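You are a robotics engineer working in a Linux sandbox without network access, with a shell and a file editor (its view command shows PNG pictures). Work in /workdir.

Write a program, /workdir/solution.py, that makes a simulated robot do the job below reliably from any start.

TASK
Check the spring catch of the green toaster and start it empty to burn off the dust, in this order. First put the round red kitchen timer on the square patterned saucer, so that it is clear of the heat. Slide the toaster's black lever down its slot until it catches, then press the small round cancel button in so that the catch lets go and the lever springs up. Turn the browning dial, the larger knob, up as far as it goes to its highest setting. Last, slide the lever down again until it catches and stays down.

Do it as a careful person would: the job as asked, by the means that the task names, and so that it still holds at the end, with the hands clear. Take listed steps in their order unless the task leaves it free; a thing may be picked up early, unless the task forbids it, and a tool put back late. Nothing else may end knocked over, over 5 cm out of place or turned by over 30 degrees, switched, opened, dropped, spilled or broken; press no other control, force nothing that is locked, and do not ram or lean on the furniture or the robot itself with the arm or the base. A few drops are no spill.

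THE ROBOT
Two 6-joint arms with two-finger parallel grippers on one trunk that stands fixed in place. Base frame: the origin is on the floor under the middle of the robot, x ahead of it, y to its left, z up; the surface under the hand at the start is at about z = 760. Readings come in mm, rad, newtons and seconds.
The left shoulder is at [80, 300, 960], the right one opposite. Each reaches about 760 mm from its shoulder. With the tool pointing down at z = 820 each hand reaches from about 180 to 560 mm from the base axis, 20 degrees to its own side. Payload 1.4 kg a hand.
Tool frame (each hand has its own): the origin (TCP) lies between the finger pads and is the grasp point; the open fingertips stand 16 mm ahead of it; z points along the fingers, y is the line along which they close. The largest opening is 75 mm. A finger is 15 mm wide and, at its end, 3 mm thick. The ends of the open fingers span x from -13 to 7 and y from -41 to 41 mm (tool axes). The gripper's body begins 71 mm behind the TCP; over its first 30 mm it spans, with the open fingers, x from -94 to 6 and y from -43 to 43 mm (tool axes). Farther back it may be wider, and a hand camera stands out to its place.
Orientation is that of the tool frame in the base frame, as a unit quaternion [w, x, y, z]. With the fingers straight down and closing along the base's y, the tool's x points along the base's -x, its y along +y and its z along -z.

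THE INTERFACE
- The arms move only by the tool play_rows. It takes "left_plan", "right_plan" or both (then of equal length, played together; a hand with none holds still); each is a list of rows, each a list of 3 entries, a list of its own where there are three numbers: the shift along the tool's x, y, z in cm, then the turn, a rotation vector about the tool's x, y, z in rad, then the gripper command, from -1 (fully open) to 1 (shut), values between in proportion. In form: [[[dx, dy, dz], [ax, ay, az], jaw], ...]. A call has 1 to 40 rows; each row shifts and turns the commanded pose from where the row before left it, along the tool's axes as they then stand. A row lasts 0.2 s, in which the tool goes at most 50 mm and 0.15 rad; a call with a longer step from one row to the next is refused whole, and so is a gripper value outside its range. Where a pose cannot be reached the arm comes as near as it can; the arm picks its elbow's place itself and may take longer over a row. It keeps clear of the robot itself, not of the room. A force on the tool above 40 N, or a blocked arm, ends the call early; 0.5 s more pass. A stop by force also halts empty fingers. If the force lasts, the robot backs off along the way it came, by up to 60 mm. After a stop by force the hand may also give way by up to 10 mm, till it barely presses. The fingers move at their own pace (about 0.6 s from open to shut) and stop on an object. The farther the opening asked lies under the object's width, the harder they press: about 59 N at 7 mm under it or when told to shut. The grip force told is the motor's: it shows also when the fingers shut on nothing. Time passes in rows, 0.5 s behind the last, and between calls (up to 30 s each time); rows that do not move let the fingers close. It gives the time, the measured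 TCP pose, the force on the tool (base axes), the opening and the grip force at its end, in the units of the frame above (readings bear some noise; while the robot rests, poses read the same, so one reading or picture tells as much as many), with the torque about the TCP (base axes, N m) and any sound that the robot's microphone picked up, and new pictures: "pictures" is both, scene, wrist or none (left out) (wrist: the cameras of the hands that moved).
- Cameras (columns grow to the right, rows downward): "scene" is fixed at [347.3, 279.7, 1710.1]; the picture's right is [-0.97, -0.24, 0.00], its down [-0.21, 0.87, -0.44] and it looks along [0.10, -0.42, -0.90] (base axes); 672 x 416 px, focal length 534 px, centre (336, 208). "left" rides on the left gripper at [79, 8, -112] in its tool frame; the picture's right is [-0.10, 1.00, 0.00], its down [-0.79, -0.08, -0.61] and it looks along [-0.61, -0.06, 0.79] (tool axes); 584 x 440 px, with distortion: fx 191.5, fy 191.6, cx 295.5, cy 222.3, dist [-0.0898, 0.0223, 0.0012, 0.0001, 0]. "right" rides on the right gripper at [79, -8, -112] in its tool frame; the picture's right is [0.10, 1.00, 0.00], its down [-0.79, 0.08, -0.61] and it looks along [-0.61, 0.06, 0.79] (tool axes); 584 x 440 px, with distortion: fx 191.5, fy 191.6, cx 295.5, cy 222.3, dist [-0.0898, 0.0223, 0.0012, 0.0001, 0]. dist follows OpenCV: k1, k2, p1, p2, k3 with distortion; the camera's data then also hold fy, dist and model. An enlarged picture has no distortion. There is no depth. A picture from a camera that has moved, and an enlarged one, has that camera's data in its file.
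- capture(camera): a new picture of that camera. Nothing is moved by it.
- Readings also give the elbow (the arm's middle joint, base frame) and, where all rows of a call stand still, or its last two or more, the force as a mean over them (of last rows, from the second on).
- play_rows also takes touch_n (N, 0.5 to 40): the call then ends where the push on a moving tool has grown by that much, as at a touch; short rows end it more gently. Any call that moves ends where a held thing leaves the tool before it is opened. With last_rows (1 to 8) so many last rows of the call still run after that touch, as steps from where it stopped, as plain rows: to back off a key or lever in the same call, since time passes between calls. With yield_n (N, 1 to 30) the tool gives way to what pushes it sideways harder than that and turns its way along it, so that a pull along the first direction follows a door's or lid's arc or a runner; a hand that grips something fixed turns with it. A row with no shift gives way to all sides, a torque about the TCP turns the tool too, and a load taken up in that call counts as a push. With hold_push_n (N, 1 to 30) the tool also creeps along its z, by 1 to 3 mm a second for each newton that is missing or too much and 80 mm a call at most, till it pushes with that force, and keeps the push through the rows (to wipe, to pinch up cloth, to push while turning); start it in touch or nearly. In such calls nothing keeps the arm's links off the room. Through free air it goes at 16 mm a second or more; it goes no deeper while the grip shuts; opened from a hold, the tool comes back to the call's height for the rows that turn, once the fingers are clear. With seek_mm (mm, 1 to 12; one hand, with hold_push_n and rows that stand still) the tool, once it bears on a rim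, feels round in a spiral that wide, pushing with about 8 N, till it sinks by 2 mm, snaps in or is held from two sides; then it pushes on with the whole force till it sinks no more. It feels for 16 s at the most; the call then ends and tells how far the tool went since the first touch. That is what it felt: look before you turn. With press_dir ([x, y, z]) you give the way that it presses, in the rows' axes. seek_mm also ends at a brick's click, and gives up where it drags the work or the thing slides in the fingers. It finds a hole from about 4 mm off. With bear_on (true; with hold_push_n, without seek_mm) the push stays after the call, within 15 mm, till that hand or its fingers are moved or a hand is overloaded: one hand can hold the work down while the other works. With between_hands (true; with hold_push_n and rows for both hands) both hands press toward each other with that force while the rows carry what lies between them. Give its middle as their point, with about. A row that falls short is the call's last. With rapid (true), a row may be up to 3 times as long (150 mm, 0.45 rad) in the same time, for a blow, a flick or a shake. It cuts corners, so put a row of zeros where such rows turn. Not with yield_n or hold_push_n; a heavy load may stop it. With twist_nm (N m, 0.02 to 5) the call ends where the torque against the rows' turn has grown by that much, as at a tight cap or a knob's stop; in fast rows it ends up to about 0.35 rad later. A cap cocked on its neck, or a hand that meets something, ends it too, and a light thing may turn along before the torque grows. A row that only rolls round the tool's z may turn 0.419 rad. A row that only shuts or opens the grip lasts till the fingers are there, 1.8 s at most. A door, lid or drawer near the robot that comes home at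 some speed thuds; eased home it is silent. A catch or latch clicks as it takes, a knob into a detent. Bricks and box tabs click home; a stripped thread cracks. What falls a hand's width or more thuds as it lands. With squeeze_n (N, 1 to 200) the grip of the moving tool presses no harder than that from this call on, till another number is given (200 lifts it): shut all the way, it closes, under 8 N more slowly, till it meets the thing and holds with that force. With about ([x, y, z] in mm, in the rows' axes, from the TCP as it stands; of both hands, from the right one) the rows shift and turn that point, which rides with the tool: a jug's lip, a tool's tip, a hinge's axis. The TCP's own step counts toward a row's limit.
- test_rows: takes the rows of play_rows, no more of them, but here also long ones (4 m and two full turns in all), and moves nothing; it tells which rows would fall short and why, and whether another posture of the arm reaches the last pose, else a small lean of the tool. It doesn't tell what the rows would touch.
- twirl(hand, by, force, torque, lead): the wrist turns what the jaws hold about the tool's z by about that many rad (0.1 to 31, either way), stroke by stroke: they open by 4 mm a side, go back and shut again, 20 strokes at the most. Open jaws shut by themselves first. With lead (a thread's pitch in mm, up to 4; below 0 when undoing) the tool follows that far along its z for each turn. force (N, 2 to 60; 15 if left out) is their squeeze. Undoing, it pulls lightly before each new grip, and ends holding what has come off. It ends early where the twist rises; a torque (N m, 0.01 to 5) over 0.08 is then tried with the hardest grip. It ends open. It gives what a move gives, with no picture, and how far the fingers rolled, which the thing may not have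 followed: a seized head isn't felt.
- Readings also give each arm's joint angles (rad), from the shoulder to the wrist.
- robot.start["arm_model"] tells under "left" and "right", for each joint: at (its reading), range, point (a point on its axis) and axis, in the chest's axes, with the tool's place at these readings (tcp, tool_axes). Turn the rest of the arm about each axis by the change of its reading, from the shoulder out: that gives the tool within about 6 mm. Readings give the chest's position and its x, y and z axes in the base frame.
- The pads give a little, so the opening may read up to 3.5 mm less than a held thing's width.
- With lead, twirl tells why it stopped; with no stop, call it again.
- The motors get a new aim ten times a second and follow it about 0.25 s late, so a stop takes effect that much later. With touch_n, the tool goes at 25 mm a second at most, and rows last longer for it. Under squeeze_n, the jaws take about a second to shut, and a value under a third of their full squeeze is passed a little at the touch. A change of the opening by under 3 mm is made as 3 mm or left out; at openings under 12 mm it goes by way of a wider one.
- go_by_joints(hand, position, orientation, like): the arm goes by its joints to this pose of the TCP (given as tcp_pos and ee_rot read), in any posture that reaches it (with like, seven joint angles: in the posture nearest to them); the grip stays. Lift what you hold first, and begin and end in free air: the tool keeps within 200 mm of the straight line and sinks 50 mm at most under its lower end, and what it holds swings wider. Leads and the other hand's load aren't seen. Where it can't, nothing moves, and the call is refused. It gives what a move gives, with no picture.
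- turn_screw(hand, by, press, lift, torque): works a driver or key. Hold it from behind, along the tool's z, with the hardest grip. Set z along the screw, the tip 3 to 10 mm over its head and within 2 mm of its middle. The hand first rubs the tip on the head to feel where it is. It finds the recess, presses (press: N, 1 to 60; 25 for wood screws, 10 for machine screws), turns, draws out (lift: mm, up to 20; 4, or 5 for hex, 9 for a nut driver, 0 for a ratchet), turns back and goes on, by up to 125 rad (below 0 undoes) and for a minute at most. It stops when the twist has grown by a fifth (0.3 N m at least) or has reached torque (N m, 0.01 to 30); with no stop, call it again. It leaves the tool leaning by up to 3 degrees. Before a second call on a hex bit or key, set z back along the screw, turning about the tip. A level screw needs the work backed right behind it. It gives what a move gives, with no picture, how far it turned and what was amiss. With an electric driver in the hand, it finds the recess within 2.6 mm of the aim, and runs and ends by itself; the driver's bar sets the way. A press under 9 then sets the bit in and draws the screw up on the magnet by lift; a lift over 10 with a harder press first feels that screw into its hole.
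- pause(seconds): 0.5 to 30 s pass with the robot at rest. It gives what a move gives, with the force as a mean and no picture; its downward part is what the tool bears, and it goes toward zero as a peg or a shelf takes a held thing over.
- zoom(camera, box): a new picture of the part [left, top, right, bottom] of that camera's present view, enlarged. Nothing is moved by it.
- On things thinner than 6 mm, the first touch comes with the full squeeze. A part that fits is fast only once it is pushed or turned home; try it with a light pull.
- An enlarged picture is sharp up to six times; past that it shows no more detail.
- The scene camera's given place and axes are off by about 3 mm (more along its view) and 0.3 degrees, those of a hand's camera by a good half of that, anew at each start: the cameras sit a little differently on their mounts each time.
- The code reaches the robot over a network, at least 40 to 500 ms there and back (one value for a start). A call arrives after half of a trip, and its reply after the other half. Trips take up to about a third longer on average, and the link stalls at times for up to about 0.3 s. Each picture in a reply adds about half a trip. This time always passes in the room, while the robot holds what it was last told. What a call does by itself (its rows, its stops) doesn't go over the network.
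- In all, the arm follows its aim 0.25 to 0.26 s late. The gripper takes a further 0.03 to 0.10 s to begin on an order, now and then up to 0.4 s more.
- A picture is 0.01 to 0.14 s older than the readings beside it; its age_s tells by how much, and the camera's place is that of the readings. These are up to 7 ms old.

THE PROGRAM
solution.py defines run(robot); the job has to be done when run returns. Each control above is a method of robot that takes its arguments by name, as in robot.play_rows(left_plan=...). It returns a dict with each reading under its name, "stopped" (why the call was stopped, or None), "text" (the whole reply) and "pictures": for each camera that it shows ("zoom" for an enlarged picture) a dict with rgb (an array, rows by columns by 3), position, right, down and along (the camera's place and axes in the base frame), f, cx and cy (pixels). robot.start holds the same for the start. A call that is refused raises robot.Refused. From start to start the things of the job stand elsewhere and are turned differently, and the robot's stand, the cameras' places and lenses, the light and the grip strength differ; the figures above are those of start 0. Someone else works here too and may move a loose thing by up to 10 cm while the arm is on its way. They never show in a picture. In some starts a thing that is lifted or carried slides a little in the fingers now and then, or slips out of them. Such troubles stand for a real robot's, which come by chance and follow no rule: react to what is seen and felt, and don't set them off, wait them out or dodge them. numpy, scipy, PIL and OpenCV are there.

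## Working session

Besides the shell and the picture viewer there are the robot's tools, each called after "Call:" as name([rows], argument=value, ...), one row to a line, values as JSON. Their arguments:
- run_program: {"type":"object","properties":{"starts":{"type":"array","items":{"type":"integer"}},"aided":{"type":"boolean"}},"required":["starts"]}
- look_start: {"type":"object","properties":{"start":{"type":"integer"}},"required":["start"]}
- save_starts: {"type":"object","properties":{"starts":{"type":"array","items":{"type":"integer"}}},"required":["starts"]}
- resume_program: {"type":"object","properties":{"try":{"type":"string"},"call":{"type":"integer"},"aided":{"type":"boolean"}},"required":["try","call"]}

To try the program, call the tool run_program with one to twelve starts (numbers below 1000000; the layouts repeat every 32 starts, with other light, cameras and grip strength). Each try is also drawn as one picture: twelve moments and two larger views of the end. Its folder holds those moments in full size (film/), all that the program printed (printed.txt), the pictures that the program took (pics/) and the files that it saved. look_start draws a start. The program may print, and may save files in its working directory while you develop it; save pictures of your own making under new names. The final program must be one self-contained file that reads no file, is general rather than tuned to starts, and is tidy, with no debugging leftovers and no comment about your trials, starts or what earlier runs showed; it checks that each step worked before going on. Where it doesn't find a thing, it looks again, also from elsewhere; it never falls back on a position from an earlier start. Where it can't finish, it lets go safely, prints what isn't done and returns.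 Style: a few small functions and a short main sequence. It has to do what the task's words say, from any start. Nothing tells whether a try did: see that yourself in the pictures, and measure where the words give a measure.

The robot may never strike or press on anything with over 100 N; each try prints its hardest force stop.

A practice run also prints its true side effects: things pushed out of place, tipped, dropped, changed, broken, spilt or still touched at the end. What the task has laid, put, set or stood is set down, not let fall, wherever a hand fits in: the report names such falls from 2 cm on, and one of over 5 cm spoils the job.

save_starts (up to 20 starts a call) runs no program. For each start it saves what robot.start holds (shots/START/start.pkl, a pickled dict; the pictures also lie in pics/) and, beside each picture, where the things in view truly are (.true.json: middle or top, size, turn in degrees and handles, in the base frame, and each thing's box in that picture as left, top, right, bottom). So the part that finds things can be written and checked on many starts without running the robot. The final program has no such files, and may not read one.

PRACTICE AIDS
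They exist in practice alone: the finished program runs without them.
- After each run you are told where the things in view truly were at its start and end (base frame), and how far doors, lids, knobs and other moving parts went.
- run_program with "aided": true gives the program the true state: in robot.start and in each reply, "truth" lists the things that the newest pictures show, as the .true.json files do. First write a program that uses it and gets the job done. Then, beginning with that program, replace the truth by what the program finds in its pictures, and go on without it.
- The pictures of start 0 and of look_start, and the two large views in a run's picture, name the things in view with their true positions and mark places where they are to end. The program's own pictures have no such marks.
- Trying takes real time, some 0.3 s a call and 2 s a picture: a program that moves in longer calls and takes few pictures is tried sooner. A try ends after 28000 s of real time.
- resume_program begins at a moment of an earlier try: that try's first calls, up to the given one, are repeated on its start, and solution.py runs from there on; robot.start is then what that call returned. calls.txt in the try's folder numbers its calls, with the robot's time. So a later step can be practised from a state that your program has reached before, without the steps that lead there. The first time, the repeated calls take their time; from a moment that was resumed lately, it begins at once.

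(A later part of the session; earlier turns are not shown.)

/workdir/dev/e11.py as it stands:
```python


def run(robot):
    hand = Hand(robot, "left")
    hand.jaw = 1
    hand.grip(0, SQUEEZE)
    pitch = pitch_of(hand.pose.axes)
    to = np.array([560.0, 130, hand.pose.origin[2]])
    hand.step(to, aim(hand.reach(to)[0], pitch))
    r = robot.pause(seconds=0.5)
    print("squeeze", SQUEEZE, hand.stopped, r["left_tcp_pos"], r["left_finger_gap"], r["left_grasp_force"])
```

Call:
resume_program(try="047_start2024", call=18)

```text
start 2024: the program ran to its end; ended at 22 s after 3 calls; force stops 0; side effects: timer on the floor; timer was dropped, not set down; picture: runs/050_start2024/film.png
truly, at the start (base frame, mm): kitchen timer middle [643.0, -130.0, 967.0], turned 91.0 degrees; square patterned saucer middle [602.0, 110.0, 768.0], turned -165.0 degrees; toaster lever middle [711.0, -130.0, 886.0], slid to -0.0 (shut 0.0, open 76.0); toaster cancel button middle [605.0, -100.0, 798.0], slid to -0.0 (shut 0.0, open 2.0); toaster browning dial middle [602.0, -160.0, 798.0], turned to 100.0 degrees (shut 0.0, open 250.0); red napkin middle [520.0, 300.0, 760.0], its own corners [[630.0, 190.0, 760.0], [630.0, 410.0, 760.0], [410.0, 410.0, 760.0], [410.0, 190.0, 760.0]], 100% lying open; dial middle [642.0, -131.0, 997.0], turned to 0.0 degrees (shut 0.0, open 355.0); green napkin middle [521.0, -601.0, 762.0], its own corners [[574.0, -655.0, 760.0], [575.0, -654.0, 761.0], [574.0, -653.0, 761.0], [571.0, -655.0, 762.0]], 26% lying open; toaster middle [742.0, -130.0, 855.0], turned -90.0 degrees; pot of thyme middle [820.0, 290.0, 896.0], turned 77.0 degrees; water jug middle [758.0, -573.0, 840.0], turned -70.0 degrees
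truly, at the end (base frame, mm): kitchen timer middle [-475.0, 1053.0, 22.0], turned 98.0 degrees; square patterned saucer middle [602.0, 110.0, 768.0], turned -165.0 degrees; toaster lever middle [711.0, -130.0, 886.0], slid to -0.0 (shut 0.0, open 76.0); toaster middle [742.0, -130.0, 855.0], turned -90.0 degrees; green napkin middle [521.0, -601.0, 762.0], its own corners [[574.0, -655.0, 760.0], [575.0, -654.0, 761.0], [574.0, -653.0, 761.0], [571.0, -655.0, 762.0]], 26% lying open; tumbler middle [890.0, 130.0, 806.0], turned -38.0 degrees; pot of thyme middle [820.0, 290.0, 896.0], turned 77.0 degrees; red napkin middle [520.0, 300.0, 760.0], its own corners [[630.0, 190.0, 760.0], [630.0, 410.0, 760.0], [410.0, 410.0, 760.0], [410.0, 190.0, 760.0]], 100% lying open; water jug middle [758.0, -573.0, 840.0], turned -70.0 degrees
truly, parts that move: toaster lever slides from 0 (shut) to 76 (open) mm: -0 at the start, -0 to -0 on the way, -0 at the end; toaster cancel button slides from 0 (shut) to 2 (open) mm: -0 at the start, -0 to -0 on the way, -0 at the end; toaster browning dial turns from 0 (shut) to 250 (open) degrees: 100 at the start, 100 to 100 on the way, 100 at the end; dial turns from 0 (shut) to 355 (open) degrees: 0 at the start, 0 to 0 on the way, 0 at the end
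squeeze 200 stopped in row 5 (left hand): the held thing left the tool; the commanded pose is now the measured one [612.5, -26.5, 1034.6] 0.0 42.1
```

```bash
cd /workdir && (cat dev/final_046.py dev/e11.py; echo "SQUEEZE = 35") > solution.py
```

```text
(no output)
```

Call:
resume_program(try="047_start2024", call=18)

```text
start 2024: the program ran to its end; ended at 22 s after 3 calls; force stops 0; side effects: timer tipped; timer on the floor; timer was dropped, not set down; picture: runs/051_start2024/film.png
truly, at the start (base frame, mm): kitchen timer middle [643.0, -130.0, 967.0], turned 91.0 degrees; square patterned saucer middle [602.0, 110.0, 768.0], turned -165.0 degrees; toaster lever middle [711.0, -130.0, 886.0], slid to -0.0 (shut 0.0, open 76.0); toaster cancel button middle [605.0, -100.0, 798.0], slid to -0.0 (shut 0.0, open 2.0); toaster browning dial middle [602.0, -160.0, 798.0], turned to 100.0 degrees (shut 0.0, open 250.0); red napkin middle [520.0, 300.0, 760.0], its own corners [[630.0, 190.0, 760.0], [630.0, 410.0, 760.0], [410.0, 410.0, 760.0], [410.0, 190.0, 760.0]], 100% lying open; dial middle [642.0, -131.0, 997.0], turned to 0.0 degrees (shut 0.0, open 355.0); green napkin middle [521.0, -601.0, 762.0], its own corners [[574.0, -655.0, 760.0], [575.0, -654.0, 761.0], [574.0, -653.0, 761.0], [571.0, -655.0, 762.0]], 26% lying open; toaster middle [742.0, -130.0, 855.0], turned -90.0 degrees; pot of thyme middle [820.0, 290.0, 896.0], turned 77.0 degrees; water jug middle [758.0, -573.0, 840.0], turned -70.0 degrees
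truly, at the end (base frame, mm): kitchen timer middle [148.0, 541.0, 33.0], turned -35.0 degrees; square patterned saucer middle [602.0, 110.0, 768.0], turned -165.0 degrees; toaster lever middle [711.0, -130.0, 886.0], slid to -0.0 (shut 0.0, open 76.0); toaster middle [742.0, -130.0, 855.0], turned -90.0 degrees; green napkin middle [521.0, -601.0, 762.0], its own corners [[574.0, -655.0, 760.0], [575.0, -654.0, 761.0], [574.0, -653.0, 761.0], [571.0, -655.0, 762.0]], 26% lying open; tumbler middle [890.0, 130.0, 806.0], turned -38.0 degrees; pot of thyme middle [820.0, 290.0, 896.0], turned 77.0 degrees; water jug middle [758.0, -573.0, 840.0], turned -70.0 degrees; red napkin middle [520.0, 300.0, 760.0], its own corners [[630.0, 190.0, 760.0], [630.0, 410.0, 760.0], [410.0, 410.0, 760.0], [410.0, 190.0, 760.0]], 100% lying open
truly, parts that move: toaster lever slides from 0 (shut) to 76 (open) mm: -0 at the start, -0 to -0 on the way, -0 at the end; toaster cancel button slides from 0 (shut) to 2 (open) mm: -0 at the start, -0 to -0 on the way, -0 at the end; toaster browning dial turns from 0 (shut) to 250 (open) degrees: 100 at the start, 100 to 100 on the way, 100 at the end; dial turns from 0 (shut) to 355 (open) degrees: 0 at the start, 0 to 0 on the way, 0 at the end
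squeeze 35 stopped in row 5 (left hand): the held thing left the tool; the commanded pose is now the measured one [615.2, -31.7, 1036.8] 0.0 44.7
```

```bash
cd /workdir && cp dev/final_046.py solution.py && cmp solution.py dev/final_046.py && echo restored
```

```text
restored
```

```bash
cd /workdir && cmp solution.py dev/final_046.py && echo same && wc -l solution.py && python3 -m py_compile solution.py && echo compiles && grep -nE "open\(|truth|LOG|imwrite|pickle|start [0-9]|trial" solution.py; cat solution.py | sed -n 1,330p
```

```text
same
626 solution.py
compiles
"""Put the kitchen timer on the saucer, test the toaster's catch and start it at full browning.

Lengths are in mm and angles in degrees. The scene camera finds things to about a centimetre;
before each contact the hand's own camera corrects where the hand stands relative to the thing.
"""
from collections import namedtuple
from contextlib import suppress

import cv2
import numpy as np
from scipy.optimize import least_squares
from scipy.spatial.transform import Rotation

X, Y, Z = np.eye(3)
TABLE = 760.0
TOASTER_HEIGHT, TIMER_RADIUS, SAUCER_FLOOR, SAUCER_RIM = 190.0, 31.0, 4.0, 16.0

# The grasp point, the end of the fingers and the wrist, in the tool frame.
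TCP, NOSE, WRIST = np.zeros(3), np.array([-5.0, 0, 16]), np.array([-43.4, 0, -240.5])
WRIST_REACH = 498

# The toaster's frame stands on the table under the middle of its control face, x pointing into it.
DIAL, BUTTON, LEVER_GRIP = np.array([0, -30.0, 38]), np.array([0, 30.0, 38]), np.array([-9.0, 0, 156])
DIAL_HEIGHT, DIAL_STOP, LEVER_CATCH, LEVER_TRAVEL = 10.5, 250, 57, 76


class Unfinished(Exception):
    """A step could not be done."""


# ---------------------------------------------------------------- geometry and shapes

def turn(degrees):
    """Rotation matrix of a rotation vector."""
    return Rotation.from_rotvec(degrees, degrees=True).as_matrix()


def rotation_vector(matrix):
    return Rotation.from_matrix(matrix).as_rotvec(degrees=True)


def aim(yaw, pitch):
    """Tool axes with the fingers closing level and pointing `pitch` below the horizontal."""
    return turn(yaw * Z) @ turn((pitch + 90) * Y)


def pitch_of(axes):
    return np.degrees(np.arcsin(-axes[2, 2]))


class Frame(namedtuple("Frame", "origin axes")):
    """Called, it takes points from its own axes to the outer ones; `local` takes them back."""

    def __call__(self, points):
        return points @ self.axes.T + self.origin

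    def local(self, points):
        return (points - self.origin) @ self.axes


def block(xs, ys, zs):
    return np.array([[x, y, z] for x in xs for y in ys for z in zs], float)


def rounded(corners, radius):
    return np.vstack([corners + radius * way / np.linalg.norm(way) for way in block(*[[-1, 0, 1]] * 3) if way.any()])


def arc(radius, z, first=0, last=360):
    angles = np.radians(np.linspace(first, last, 33))
    return np.column_stack([radius * np.cos(angles), radius * np.sin(angles), np.full(33, z)])


def knob(at, radius, height):
    return at + np.vstack([arc(radius, 0), arc(radius, height - 1), arc(radius - 1, height)]) @ turn(-90 * Y).T


def whole(points):
    return np.ones(len(points), bool)


# An edge is a curve, or with `solid` the outline of a convex body as far as `solid(points)` holds.
# `colour` weighs how the logarithms of red, green and blue inside it exceed those outside.
# It counts as seen where more than `share` of it shows that contrast.
Edge = namedtuple("Edge", "points colour solid share", defaults=[None, 0.6])
ANY, DARK, LIGHT = np.array([[0, 0, 0], [-1, 0, 0], [0, 0, 1]])
RED, WHITE, NOT_GREEN, GLOSSY = np.array([[0.5, -0.5, 0], [-0.7, 0, 1], [1, -1.5, 0], [0.8, -1.5, 0.45]])

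HANDLE = rounded(block([-21, -9], [-15, 15], [154, 160]), 3)
PANEL = {"dial": Edge(knob(DIAL, 11.2, DIAL_HEIGHT), NOT_GREEN, whole),
         "button": Edge(knob(BUTTON, 6.2, 4), NOT_GREEN, whole),
         "slot": Edge(block([-0.5], [-3.5, 3.5], [72.5, 165]), NOT_GREEN, lambda p: p[:, 2] < 145),
         "plinth": Edge(block([-1], [45, -14], [17]), NOT_GREEN),
         "lever up": Edge(HANDLE, GLOSSY, whole),
         "lever down": Edge(HANDLE - LEVER_TRAVEL * Z, GLOSSY, whole)}
TIMER = {"scale bottom": Edge(arc(TIMER_RADIUS, 35.5, 255, 105), LIGHT),
         "scale top": Edge(arc(TIMER_RADIUS, 50.5, 255, 105), RED),
         "left": Edge(block([-5.5], [30.5], [3, 50]), ANY),
         "right": Edge(block([-5.5], [-30.5], [3, 50]), ANY)}
SAUCER = {"rim": Edge(np.vstack([corner + arc(9, SAUCER_RIM) for corner in block([-53.5, 53.5], [-53.5, 53.5], [0])]),
                      WHITE, whole, share=0.75)}


# ---------------------------------------------------------------- pictures

class View:
    """A picture as logarithms of its colours, which hardly depend on exposure, with its camera."""

    def __init__(self, picture):
        self.image = np.log(cv2.GaussianBlur(picture["rgb"].astype(np.float32), (0, 0), 1.0) + 8)
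        self.camera = Frame(np.array(picture["position"]), np.array([picture[k] for k in ("right", "down", "along")]).T)
        self.focal, self.centre = picture["f"], np.array([picture["cx"], picture["cy"]]) - 0.5

    def project(self, points):
        local = self.camera.local(points)
        return local[..., :2] / np.maximum(local[..., 2:], 1) * self.focal + self.centre

    def colours(self, pixels):
        """Colours at a two-dimensional array of pixels, NaN where nothing is seen."""
        return cv2.remap(self.image, pixels.astype(np.float32), None, cv2.INTER_LINEAR, borderValue=[np.nan] * 3)

    def hide(self, points):
        cv2.fillConvexPoly(self.image, cv2.convexHull(self.project(points).astype(np.int32)), [np.nan] * 3)

    def contrast(self, pixels, normals, colours):
        step = self.colours(pixels - normals) - self.colours(pixels + normals)
        return np.where(colours.any(1), (step * colours).sum(2), abs(step).mean(2))

    def trace(self, shape, place):
        """Points along a shape's edges, with their normals in the picture, colours and edge numbers."""
        traces = []
        for number, edge in enumerate(shape.values()):
            points, pixels = edge.points, self.project(place(edge.points))
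            if edge.solid:
                hull = cv2.convexHull(pixels.astype(np.float32), returnPoints=False).ravel()
                points, pixels = points[np.r_[hull, hull[0]]], pixels[np.r_[hull, hull[0]]]
            sides = np.diff(pixels, axis=0)
            length = np.r_[0, np.cumsum(np.linalg.norm(sides, axis=1))]
            at = np.linspace(0, length[-1], int(np.clip(length[-1] / 3, 8, 200)))[1:-1]
            sides = sides[np.searchsorted(length, at) - 1]
            normals = sides[:, ::-1] * [1, -1] / np.linalg.norm(sides, axis=1)[:, None]
            points = np.column_stack([np.interp(at, length, coordinate) for coordinate in points.T])
            keep = (edge.solid or whole)(points)
            traces.append((points[keep], normals[keep], np.tile(edge.colour, (keep.sum(), 1)), np.full(keep.sum(), number)))
        return [np.concatenate(column) for column in zip(*traces)]

    def slide(self, pixels, normals, colours, search):
        """The outline, moved by up to `search` pixels and a little scaled and rolled, where it has the most contrast."""
        middles = pixels.mean(0) + np.mgrid[-search:search + 1:3, -search:search + 1:3].reshape(2, -1).T[:, None]
        matches = []
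        for warp in [scale * turn(roll * Z)[:2, :2] for scale in (1, 0.93, 1.07) for roll in (0, -4, 4)]:
            outlines = (pixels - pixels.mean(0)) @ warp + middles
            scores = np.nan_to_num(self.contrast(outlines, 4 * normals, colours)).clip(-0.4, 0.4).sum(1)
            matches.append((scores.max(), outlines[scores.argmax()].copy()))
        return max(matches, key=lambda match: match[0])[1]

    def fit(self, shape, place, spread, search):
        """Parameters x, expected within `spread`, at which place(x, points) lays a shape on the picture's edges.

        Looks up to `search` pixels around. Also gives the names of the edges that were seen.
        """
        x = np.zeros(len(spread))
        points, normals, colours, numbers = self.trace(shape, lambda p: place(x, p))
        found = self.slide(self.project(place(x, points)), normals, colours, search)
        for window in (9, 5, 3, 2):
            probes = found + np.arange(-window, window + 0.1, 0.25)[:, None, None] * normals
            steps = np.nan_to_num(self.contrast(probes, 1.5 * normals, colours))
            found, clear = probes[steps.argmax(0), np.arange(len(points))], steps.max(0) > 0.12

            def misfit(x):
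                off = ((self.project(place(x, points)) - found) * normals).sum(1)[clear]
                return np.r_[0.7 * np.arcsinh(off / 0.7), x / spread]

            x = least_squares(misfit, x).x
            points, normals, colours, numbers = self.trace(shape, lambda p: place(x, p))
            found = self.project(place(x, points))
        steps = self.contrast(found[None], 2 * normals, colours)[0]
        hits, visible = (np.bincount(numbers, count, len(shape)) for count in (steps > 0.12, ~np.isnan(steps)))
        return x, {name for name, share in zip(shape, hits / np.maximum(visible, 10)) if share > shape[name].share}

    def match(self, colour, level, depth, yaws):
        """Best score and frame of a flat figure at a height that has a colour inside and lacks it outside.

        `depth(x, y)` is how far a point lies inside the figure; `colour(r, g, b)` is positive for that colour.
        """
        grid = np.mgrid[200:950:2, -550:550:2, level:level + 1].transpose(1, 2, 3, 0)[:, :, 0]
        plan = np.nan_to_num(np.clip(10 * colour(*cv2.split(self.colours(self.project(grid)))), -1, 1))
        around = np.mgrid[-130:131:2, -130:131:2].transpose(1, 2, 0)
        matches = []
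        for yaw in yaws:
            inset = depth(*cv2.split(around @ turn(yaw * Z)[:2, :2]))
            inside, outside = abs(inset - 6) < 6, abs(inset + 6) < 6
            scores = cv2.filter2D(plan, -1, inside / inside.sum() - outside / outside.sum(), borderType=cv2.BORDER_CONSTANT)
            matches.append((scores.max() / 2, Frame(grid.reshape(-1, 3)[scores.argmax()], turn(yaw * Z))))
        return max(matches, key=lambda match: match[0])


def find_toaster(view):
    """The toaster, by the steel slot plate within its green top. Its controls are on the end nearer the robot."""
    score, plate = view.match(lambda r, g, b: np.minimum(g - r - 0.1, g - b + 0.08), TABLE + TOASTER_HEIGHT,
                              lambda x, y: np.maximum(abs(x) - 92, abs(y) - 52), range(-90, 90, 2))
    return Frame(plate(np.array([-135, 0, -TOASTER_HEIGHT])), plate.axes) if score > 0.3 else None


def find_saucer(view):
    """The saucer, by its white square rim."""
    score, rim = view.match(lambda r, g, b: np.minimum(0.38 - abs(r - b), b - 4.5), TABLE + SAUCER_RIM,
                            lambda x, y: 62 - np.maximum(abs(x), abs(y)), range(-45, 45, 3))
    return Frame(rim.origin - SAUCER_RIM * Z, rim.axes) if score > 0.6 else None


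def find_timer(view):
    """The foot of the timer, by its round red cap, whose size tells whether it is on the toaster or below."""
    cap = 52
    matches = [view.match(lambda r, g, b: r - np.maximum(g, b) - 0.8, level + cap,
                          lambda x, y: TIMER_RADIUS - np.hypot(x, y), [0]) for level in (TABLE + TOASTER_HEIGHT, TABLE)]
    score, top = max(matches, key=lambda match: match[0])
    return top.origin - cap * Z if score > 0.65 else None


# ---------------------------------------------------------------- the hands

Sighting = namedtuple("Sighting", "view seen")


class Hand:
    """An arm with its gripper. Its pose is the motors' reading, corrected by what its camera last saw."""

    def __init__(self, robot, side):
        self.robot, self.side, self.jaw = robot, side, -1.0
        self.shoulder = np.array([60.0, 300 if side == "left" else -300, 960])
        self.shift, self.twist, self.mount = np.zeros(3), np.eye(3), np.zeros(3)  # corrections of hand and camera
        self.lead = np.zeros(6)  # shift and turn of the commanded wrist from the measured one
        self.load = None  # the frame of the gripped timer in the tool's
        self.note(robot.start)
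        self.home = self.reading

    def note(self, reply):
        rotation = Rotation.from_quat(np.roll(reply[self.side + "_ee_rot"], -1))
        self.reading = Frame(np.array(reply[self.side + "_tcp_pos"]), rotation.as_matrix())
        self.gap, self.force = reply[self.side + "_finger_gap"], np.array(reply[self.side + "_contact_force"])
        self.stopped, self.clicked = reply.get("stopped"), "click" in reply.get("text", "")

    @property
    def pose(self):
        return Frame(self.reading.origin + self.shift, self.twist @ self.reading.axes)

    def reach(self, point):
        """Yaw from the shoulder to a point, and the steepest pitch up to 45 at which the arm gets there."""
        out = point - self.shift - self.shoulder
        yaw = np.degrees(np.arctan2(out[1], out[0]))
        for pitch in range(45, -11, -1):
            wrist = out - self.twist.T @ aim(yaw, pitch) @ -WRIST - 20 * turn(yaw * Z) @ X
            if np.linalg.norm(wrist) < WRIST_REACH:
                break
        return yaw, pitch

    def follow(self, poses, lead=None, **options):
        """Command a path from the present pose on, while the command's lead over the tool changes to `lead`."""
        lead, commands = self.lead if lead is None or self.stopped else lead, []
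        for pose, ahead in zip([self.pose] + poses, np.linspace(self.lead, lead, len(poses) + 1)):
            axes = pose.axes @ turn(ahead[3:])
            commands.append(Frame(pose(WRIST) + ahead[:3] - axes @ WRIST, axes))
        rows = [[(old.local(new.origin) / 10).tolist(), np.radians(rotation_vector(old.axes.T @ new.axes)).tolist(), self.jaw]
                for old, new in zip(commands, commands[1:])]
        self.note(self.robot.play_rows(**{self.side + "_plan": rows}, pictures="none", **options))
        goal = self.pose if self.stopped else commands[-1]
        self.lead = np.r_[goal(WRIST) - self.pose(WRIST), rotation_vector(self.pose.axes.T @ goal.axes)]

    def step(self, to, axes, point=TCP, pace=25, lead=None):
        """Command the straight move that would bring a point of the tool to a place."""
        start = self.pose
        shift, swing = to - axes @ point - start.origin, rotation_vector(axes @ start.axes.T)
        rows = np.ceil(max(np.linalg.norm(shift) / pace, np.linalg.norm(swing) / 6, 1 if lead is None else 10))
        parts = np.linspace(0, 1, int(min(rows, 40)) + 1)[1:]
        self.follow([Frame(start.origin + shift * part, turn(swing * part) @ start.axes) for part in parts], lead)

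    def move(self, to, axes, point=TCP, within=8, pace=25):
        """Step until the soft joints have let the point come near enough, or the arm is stopped."""
        for _ in range(5):
            self.step(to, axes, point, pace)
            if self.stopped or np.linalg.norm(self.pose(point) - to) < within:
                break

    def set_gap(self, gap):
        """Have the fingers go to this opening during the next move."""
        self.jaw = 1 - gap / 37.5

    def grip(self, gap, squeeze=200):
        self.set_gap(gap)
        self.follow([self.pose], squeeze_n=squeeze)

    def view(self, box):
        view = View(self.robot.zoom(camera=self.side, box=list(box))["pictures"]["zoom"])
        view.camera = Frame(self.pose(self.reading.local(view.camera.origin) + self.mount), self.twist @ view.camera.axes)
        return view

    def view_past_fingers(self):
        view, half = self.view((165, 50, 425, 300)), self.gap / 2
        finger = np.vstack([block([7, -9], [half - 2, half + 5], [19]), block([9, -94], [half - 2, half + 30], [-60])])
        for side in (-1, 1):
            view.hide(self.pose(finger * [1, side, 1]))
        if self.holds_timer:
            view.hide(self.pose(self.load(np.vstack([arc(TIMER_RADIUS + 4, z) for z in (-4, 60)]))))
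        return view

    def calibrate(self):
        """Learn how the camera sits on its mount from where it sees the open fingertips."""
        half = self.gap / 2 + 0.6
        tip = np.vstack([block([5.8, -5], [half, half + 2.8], [16]), block([4.9, -19], [half], [0]), [[4.9, half + 6.5, 0]]])
        tips = {side: Edge(tip * [1, side, 1], DARK, lambda p: p[:, 2] > 2, share=0.8) for side in (-1, 1)}
        offset, seen = self.view((205, 120, 385, 270)).fit(tips, lambda x, p: self.pose(p - x), np.full(3, 3.0), 15)
        if len(seen) == 2:
            self.mount = self.mount + offset

    def sight(self, frame, shape, needed, wide=False):
        """Correct the hand's pose by a shape in view, if its needed edges are seen.

        A wide look is the first at a thing; where it fails, the earlier corrections are dropped.
        """
        view, pose = self.view_past_fingers(), self.pose
        spread, search = (np.array([15, 15, 15, 4, 4, 2]), 120) if wide else (np.array([4, 4, 4, 1.5, 1.5, 1]), 30)
        x, seen = view.fit(shape, lambda x, p: (frame(p) - pose.origin - x[:3]) @ turn(x[3:]) + pose.origin, spread, search)
        if not needed <= seen or (abs(x) > 4 * spread).any():
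            if wide:
                self.shift, self.twist = np.zeros(3), np.eye(3)
            return None
        self.shift, self.twist = self.shift + x[:3], turn(x[3:]) @ self.twist
        view.camera = Frame(self.pose(pose.local(view.camera.origin)), turn(x[3:]) @ view.camera.axes)
        return Sighting(view, seen)
```

```bash
cd /workdir && sed -n 330,640p solution.py
```

```text
        return Sighting(view, seen)

    @property
    def holds_timer(self):
        return self.load is not None and self.jaw == 1 and -8 < self.gap - 2 * TIMER_RADIUS < 4

    def park(self):
        """Back away and clear the work place, keeping a held timer upright and letting go of anything else."""
        if np.linalg.norm(self.reading.origin - self.home.origin) < 30:
            return
        if self.holds_timer:
            to, axes = self.home.origin + [70, 0, 70], aim(0, pitch_of(self.pose.axes))
        else:
            to, axes = self.home.origin + self.shift, self.twist @ self.home.axes
            self.grip(75)
        self.move(self.pose(-70 * Z), self.pose.axes, within=12, pace=15)
        self.move(to, axes, within=25)


def nearer(hands, frame):
    return min(hands, key=lambda hand: np.linalg.norm(frame.origin - hand.shoulder))


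def park(hands):
    for hand in hands:
        hand.park()


def views(hands):
    """The scene camera's view, then again with the arms out of its way, then each free hand's view from above."""
    for _ in range(2):
        yield View(hands[0].robot.capture(camera="scene")["pictures"]["scene"])
        park(hands)
    for hand in hands:
        if not hand.holds_timer:
            side = np.sign(hand.shoulder[1])
            hand.move(np.array([470, 50 * side, 1120]), aim(-27 * side, 52) @ turn(105 * side * Z), within=25)
            view = hand.view((40, 0, 544, 380))
            hand.park()
            yield view


def look_for(find, hands):
    for view in views(hands):
        found = find(view)
        if found is not None:
            return found
    raise Unfinished("the " + find.__name__.split("_")[1] + " was not found")


# ---------------------------------------------------------------- the timer

def pick_timer(hand, foot):
    """Grip the timer from the side and lift it, if the hand's camera finds it where expected."""
    waist = foot + 28 * Z
    yaw, pitch = hand.reach(waist)
    for distance, wide in ((95, True), (50, False)):
        hand.move(waist, aim(yaw, pitch), distance * Z, within=15 if wide else 4)
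        if not hand.sight(Frame(foot, turn(yaw * Z)), TIMER, {"scale bottom", "scale top"}, wide):
            return
        yaw, pitch = hand.reach(waist)
    axes = aim(yaw, pitch)
    hand.move(waist, axes, 18 * Z, within=2, pace=12)
    hand.move(waist, axes, within=2.5, pace=8)
    hand.grip(0, squeeze=35)
    hand.load = Frame(hand.pose.local(foot) * [1, 0, 1], axes.T)
    if hand.holds_timer:
        hand.move(waist + 45 * Z, aim(yaw, min(pitch, hand.reach(waist + 50 * Z)[1])), within=20, pace=10)


def placing_axes(hand, saucer):
    """Tool axes within reach that keep the timer as upright as they can with the camera clear of the table."""
    yaw, steepest = hand.reach(saucer(34 * Z))
    return aim(yaw, min(steepest, max(pitch_of(hand.load.axes.T), 31)))


def carry(hand, saucer):
    """Swing the timer round the shoulder, clear of the toaster, and toward the saucer. Tells whether it saw the saucer."""
    hand.shift = hand.shift.clip(-25, 25)  # more than that is not the hand's error: the timer had been moved
    yaw, _ = hand.reach(saucer.origin)
    outward, here = turn(yaw * Z) @ X, hand.pose.origin
    far, near = (saucer.origin + height * (Z - 0.7 * outward) for height in (130, 90))
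    radius = min(np.hypot(*(point - hand.shoulder)[:2]) for point in (here, far))
    beside = (hand.shoulder + radius * outward) * [1, 1, 0] + here[2] * Z
    hand.move(beside, aim(yaw, min(pitch_of(hand.load.axes.T), hand.reach(beside)[1])), within=25)
    for lookout, wide in ((far, True), (near, False)):
        if not hand.holds_timer:
            return False
        hand.move(lookout, placing_axes(hand, saucer), within=15 if wide else 8)
        if not hand.sight(saucer, SAUCER, {"rim"}, wide):
            return False
    return True


def set_down(hand, saucer):
    """Lower the timer slowly, aiming a little under the saucer's floor so that the soft arm rests it there."""
    axes = placing_axes(hand, saucer)
    spot = saucer(SAUCER_FLOOR * Z) + TIMER_RADIUS * np.linalg.norm((axes @ hand.load.axes @ Z)[:2]) * Z
    hand.move(spot + 25 * Z, axes, hand.load.origin, within=4, pace=15)
    if hand.holds_timer:
        hand.step(spot - 16 * Z - 5 * axes @ Z * [1, 1, 0], axes, hand.load.origin, pace=5)


def deliver(hand, saucer, hands):
    """Set the timer on the saucer, or where the saucer was last seen if it is not found again."""
    for _ in range(3):
        if carry(hand, saucer) or not hand.holds_timer:
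            break
        with suppress(Unfinished):
            saucer = look_for(find_saucer, hands)
    else:
        carry(hand, saucer)
    if hand.holds_timer:
        set_down(hand, saucer)


def put_timer_on_saucer(hands):
    """Move the timer until it is seen standing in the middle of the saucer."""
    for _ in range(6):
        foot, saucer = look_for(find_timer, hands), look_for(find_saucer, hands)
        if np.linalg.norm(foot - saucer.origin) < 22:
            return
        hand = nearer(hands, saucer)
        pick_timer(hand, foot)
        if hand.holds_timer:
            deliver(hand, saucer, hands)
        hand.grip(75)
        hand.park()
    raise Unfinished("the timer would not stay on the saucer")


# ---------------------------------------------------------------- the toaster

class Controls:
    """The toaster's controls, worked by the nearer hand."""

    def __init__(self, hands):
        self.hands, self.hand, self.toaster, self.sighting = hands, None, None, None

    def tool(self, roll=0, pitch=30):
        """Tool axes that face the panel."""
        return self.toaster.axes @ turn(roll * X) @ aim(0, pitch)

    def go(self, place, axes, point=NOSE, **options):
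        self.hand.move(self.toaster(np.array(place)), axes, point, **options)

    def where(self, point):
        return self.toaster.local(self.hand.pose(point))

    def look(self, wide=False):
        self.sighting = self.hand.sight(self.toaster, PANEL, {"dial", "button"}, wide)
        return self.sighting

    def look_from(self, place, wide=False):
        self.hand.set_gap(75)
        self.go(place, self.tool(pitch=35), within=15 if wide else 8)
        return self.look(wide)

    def survey(self):
        """Stand back and tell which parts of the panel are seen; find the toaster anew where the last look failed."""
        for _ in range(4):
            if not self.sighting:
                self.toaster = look_for(find_toaster, self.hands)
                self.hand = self.hand or nearer(self.hands, self.toaster)
                self.look_from([-120, 0, 150], wide=True)
            if self.sighting and self.look_from([-60, 0, 135]):
                return self.sighting.seen
        raise Unfinished("the toaster's controls were not found")

    def pull_lever(self, slant):
        """Push the gripped lever to the end of its slot, gently where it snaps into the catch.

        The soft wrist keeps its aim only if it also pushes inward, with `slant` times that force.
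        """
        hand, axes, slack = self.hand, self.hand.pose.axes, self.hand.lead
        top = self.where(NOSE)[2]
        for _ in range(40):
            tip, (inward, sideways, down) = self.where(NOSE), hand.force @ self.toaster.axes * [-1, -1, 1]
            stride = 3.5 if abs(top - tip[2] - LEVER_CATCH) < 9 else 9
            hand.step(self.toaster(tip + [0.4 * (slant * down - inward), -0.6 * sideways, -stride]), axes, NOSE, pace=5)
            height = self.where(NOSE)[2]
            if hand.stopped or hand.force[2] > 32 or (top - height > LEVER_TRAVEL - 8 and tip[2] - height < 2):
                break
        hand.follow([hand.pose] * 6, slack)

    def latch_lever(self):
        """Grip the lever by its sides and push it down until it is seen to stay there."""
        self.survey()
        hand, axes = self.hand, self.tool(pitch=38)
        for slant in (0.45, 0.45, 0.6, 0.7):
            hand.set_gap(62)
            self.go(LEVER_GRIP - 30 * X, axes, within=4)
            if self.look():
                self.go(LEVER_GRIP, axes, within=2.5, pace=8)
                hand.grip(0)
                if hand.gap > 25:
                    self.pull_lever(slant)
                hand.grip(62)
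                self.go(self.where(NOSE) - 40 * X, axes, within=15)
            if "lever down" in self.survey():
                return
        raise Unfinished("the lever did not stay down")

    def push_button(self, axes, limit):
        """Creep on to the button and three steps past its click, up to the force `limit`. Tells whether it clicked."""
        hand, slack, clicks = self.hand, self.hand.lead, []
        for _ in range(limit):
            tip = self.where(NOSE)
            hand.step(self.toaster(tip + (BUTTON - tip) * [0, 0.6, 0.6] + 3 * X), axes, NOSE)
            clicks.append(hand.clicked)
            if any(clicks[:-3]) or hand.stopped or self.where(NOSE)[0] > 3 or np.linalg.norm(hand.force) > limit:
                break
        hand.step(self.toaster(BUTTON - 45 * X), axes, NOSE, lead=slack)
        return any(clicks)

    def press_cancel(self):
        """Press the button with the shut fingers, harder each time, until it has clicked and the lever is seen to be up."""
        axes, clicked = self.tool(roll=-25), False
        for limit in (16, 24, 32):
            self.hand.set_gap(0)
            self.go(BUTTON + [-62, 0, 20], axes, within=12)  # down past the lever, well in front of it
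            self.go(BUTTON + [-32, 0, 20], axes, within=4, pace=12)
            if self.look():
                self.go(BUTTON - 22 * X, axes, within=3, pace=12)
                self.go(BUTTON - 13 * X, axes, within=1.5, pace=5)
                clicked |= self.push_button(axes, limit)
            released = "lever up" in self.survey()
            if clicked and released:
                break
        if not released:
            raise Unfinished("the lever did not spring up")

    def dial_angle(self):
        """Where the white mark on the dial points, clockwise from the top."""
        angles = np.arange(-55, 305)
        spokes = np.outer(np.cos(np.radians(angles)), Z) - np.outer(np.sin(np.radians(angles)), Y)
        points = self.toaster(DIAL - DIAL_HEIGHT * X + np.arange(5, 10)[:, None, None] * spokes)
        light = self.sighting.view.colours(self.sighting.view.project(points))[..., 2].mean(0)
        angle = np.median(angles[light > (np.nanmax(light) + np.nanmedian(light)) / 2])
        return angle

    def twist_dial(self, stroke, squeeze):
        """Grip the dial, roll the hand clockwise about its axis and let go."""
        hand = self.hand
        hand.grip(0, squeeze)
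        pivot, start = self.toaster(DIAL), hand.pose
        rolls = [turn(roll * self.toaster.axes @ X) for roll in np.linspace(0, stroke, 11)[1:]]
        hand.follow([Frame(pivot + roll @ (start.origin - pivot), roll @ start.axes) for roll in rolls])
        hand.grip(40)

    def turn_dial_up(self):
        """Turn the dial in strokes until its mark is at the end of the scale and has not followed the hand beyond."""
        hand, axes, target = self.hand, self.tool(roll=20), DIAL - 3 * turn(20 * X) @ Z
        squeeze, angle, stroke = 15, 0, 0
        hand.set_gap(40)
        self.go(target + [-45, 0, 15], axes)
        self.look()
        for _ in range(12):
            self.go(target - 18 * X, axes, within=2, pace=12)
            if not self.look():
                self.survey()
                continue
            before, angle = angle, self.dial_angle()
            if angle > DIAL_STOP - 8 and before + stroke > DIAL_STOP + 10:
                self.go(target + [-45, 0, 15], axes)
                return
            if angle - before < stroke / 3:
                squeeze = min(2 * squeeze, 60)
            stroke = np.clip(DIAL_STOP + 15 - angle, 15, 40)
            self.go(target - 3 * X, axes, within=1.5, pace=5)
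            self.twist_dial(stroke, squeeze)
            self.go(target - 18 * X, hand.pose.axes, within=5, pace=8)
        raise Unfinished("the dial did not reach its highest setting")


# ---------------------------------------------------------------- the job

def run(robot):
    hands = [Hand(robot, "right"), Hand(robot, "left")]
    controls = Controls(hands)
    steps = [("put the timer on the saucer", lambda: put_timer_on_saucer(hands)),
             ("try the catch", controls.latch_lever),
             ("press the cancel button", controls.press_cancel),
             ("turn the dial up", controls.turn_dial_up),
             ("start the toaster", controls.latch_lever),
             ("take the hands away", lambda: park(hands)),
             ("see that the timer is still on the saucer", lambda: put_timer_on_saucer(hands))]
    try:
        for hand in hands:
            hand.calibrate()
        while steps:
            steps[0][1]()
            steps.pop(0)
    except (Unfinished, robot.Refused) as reason:
        print(f"Stopped: {reason}. Not done:", ", ".join(name for name, _ in steps))
        with suppress(robot.Refused):
            park(hands)
```

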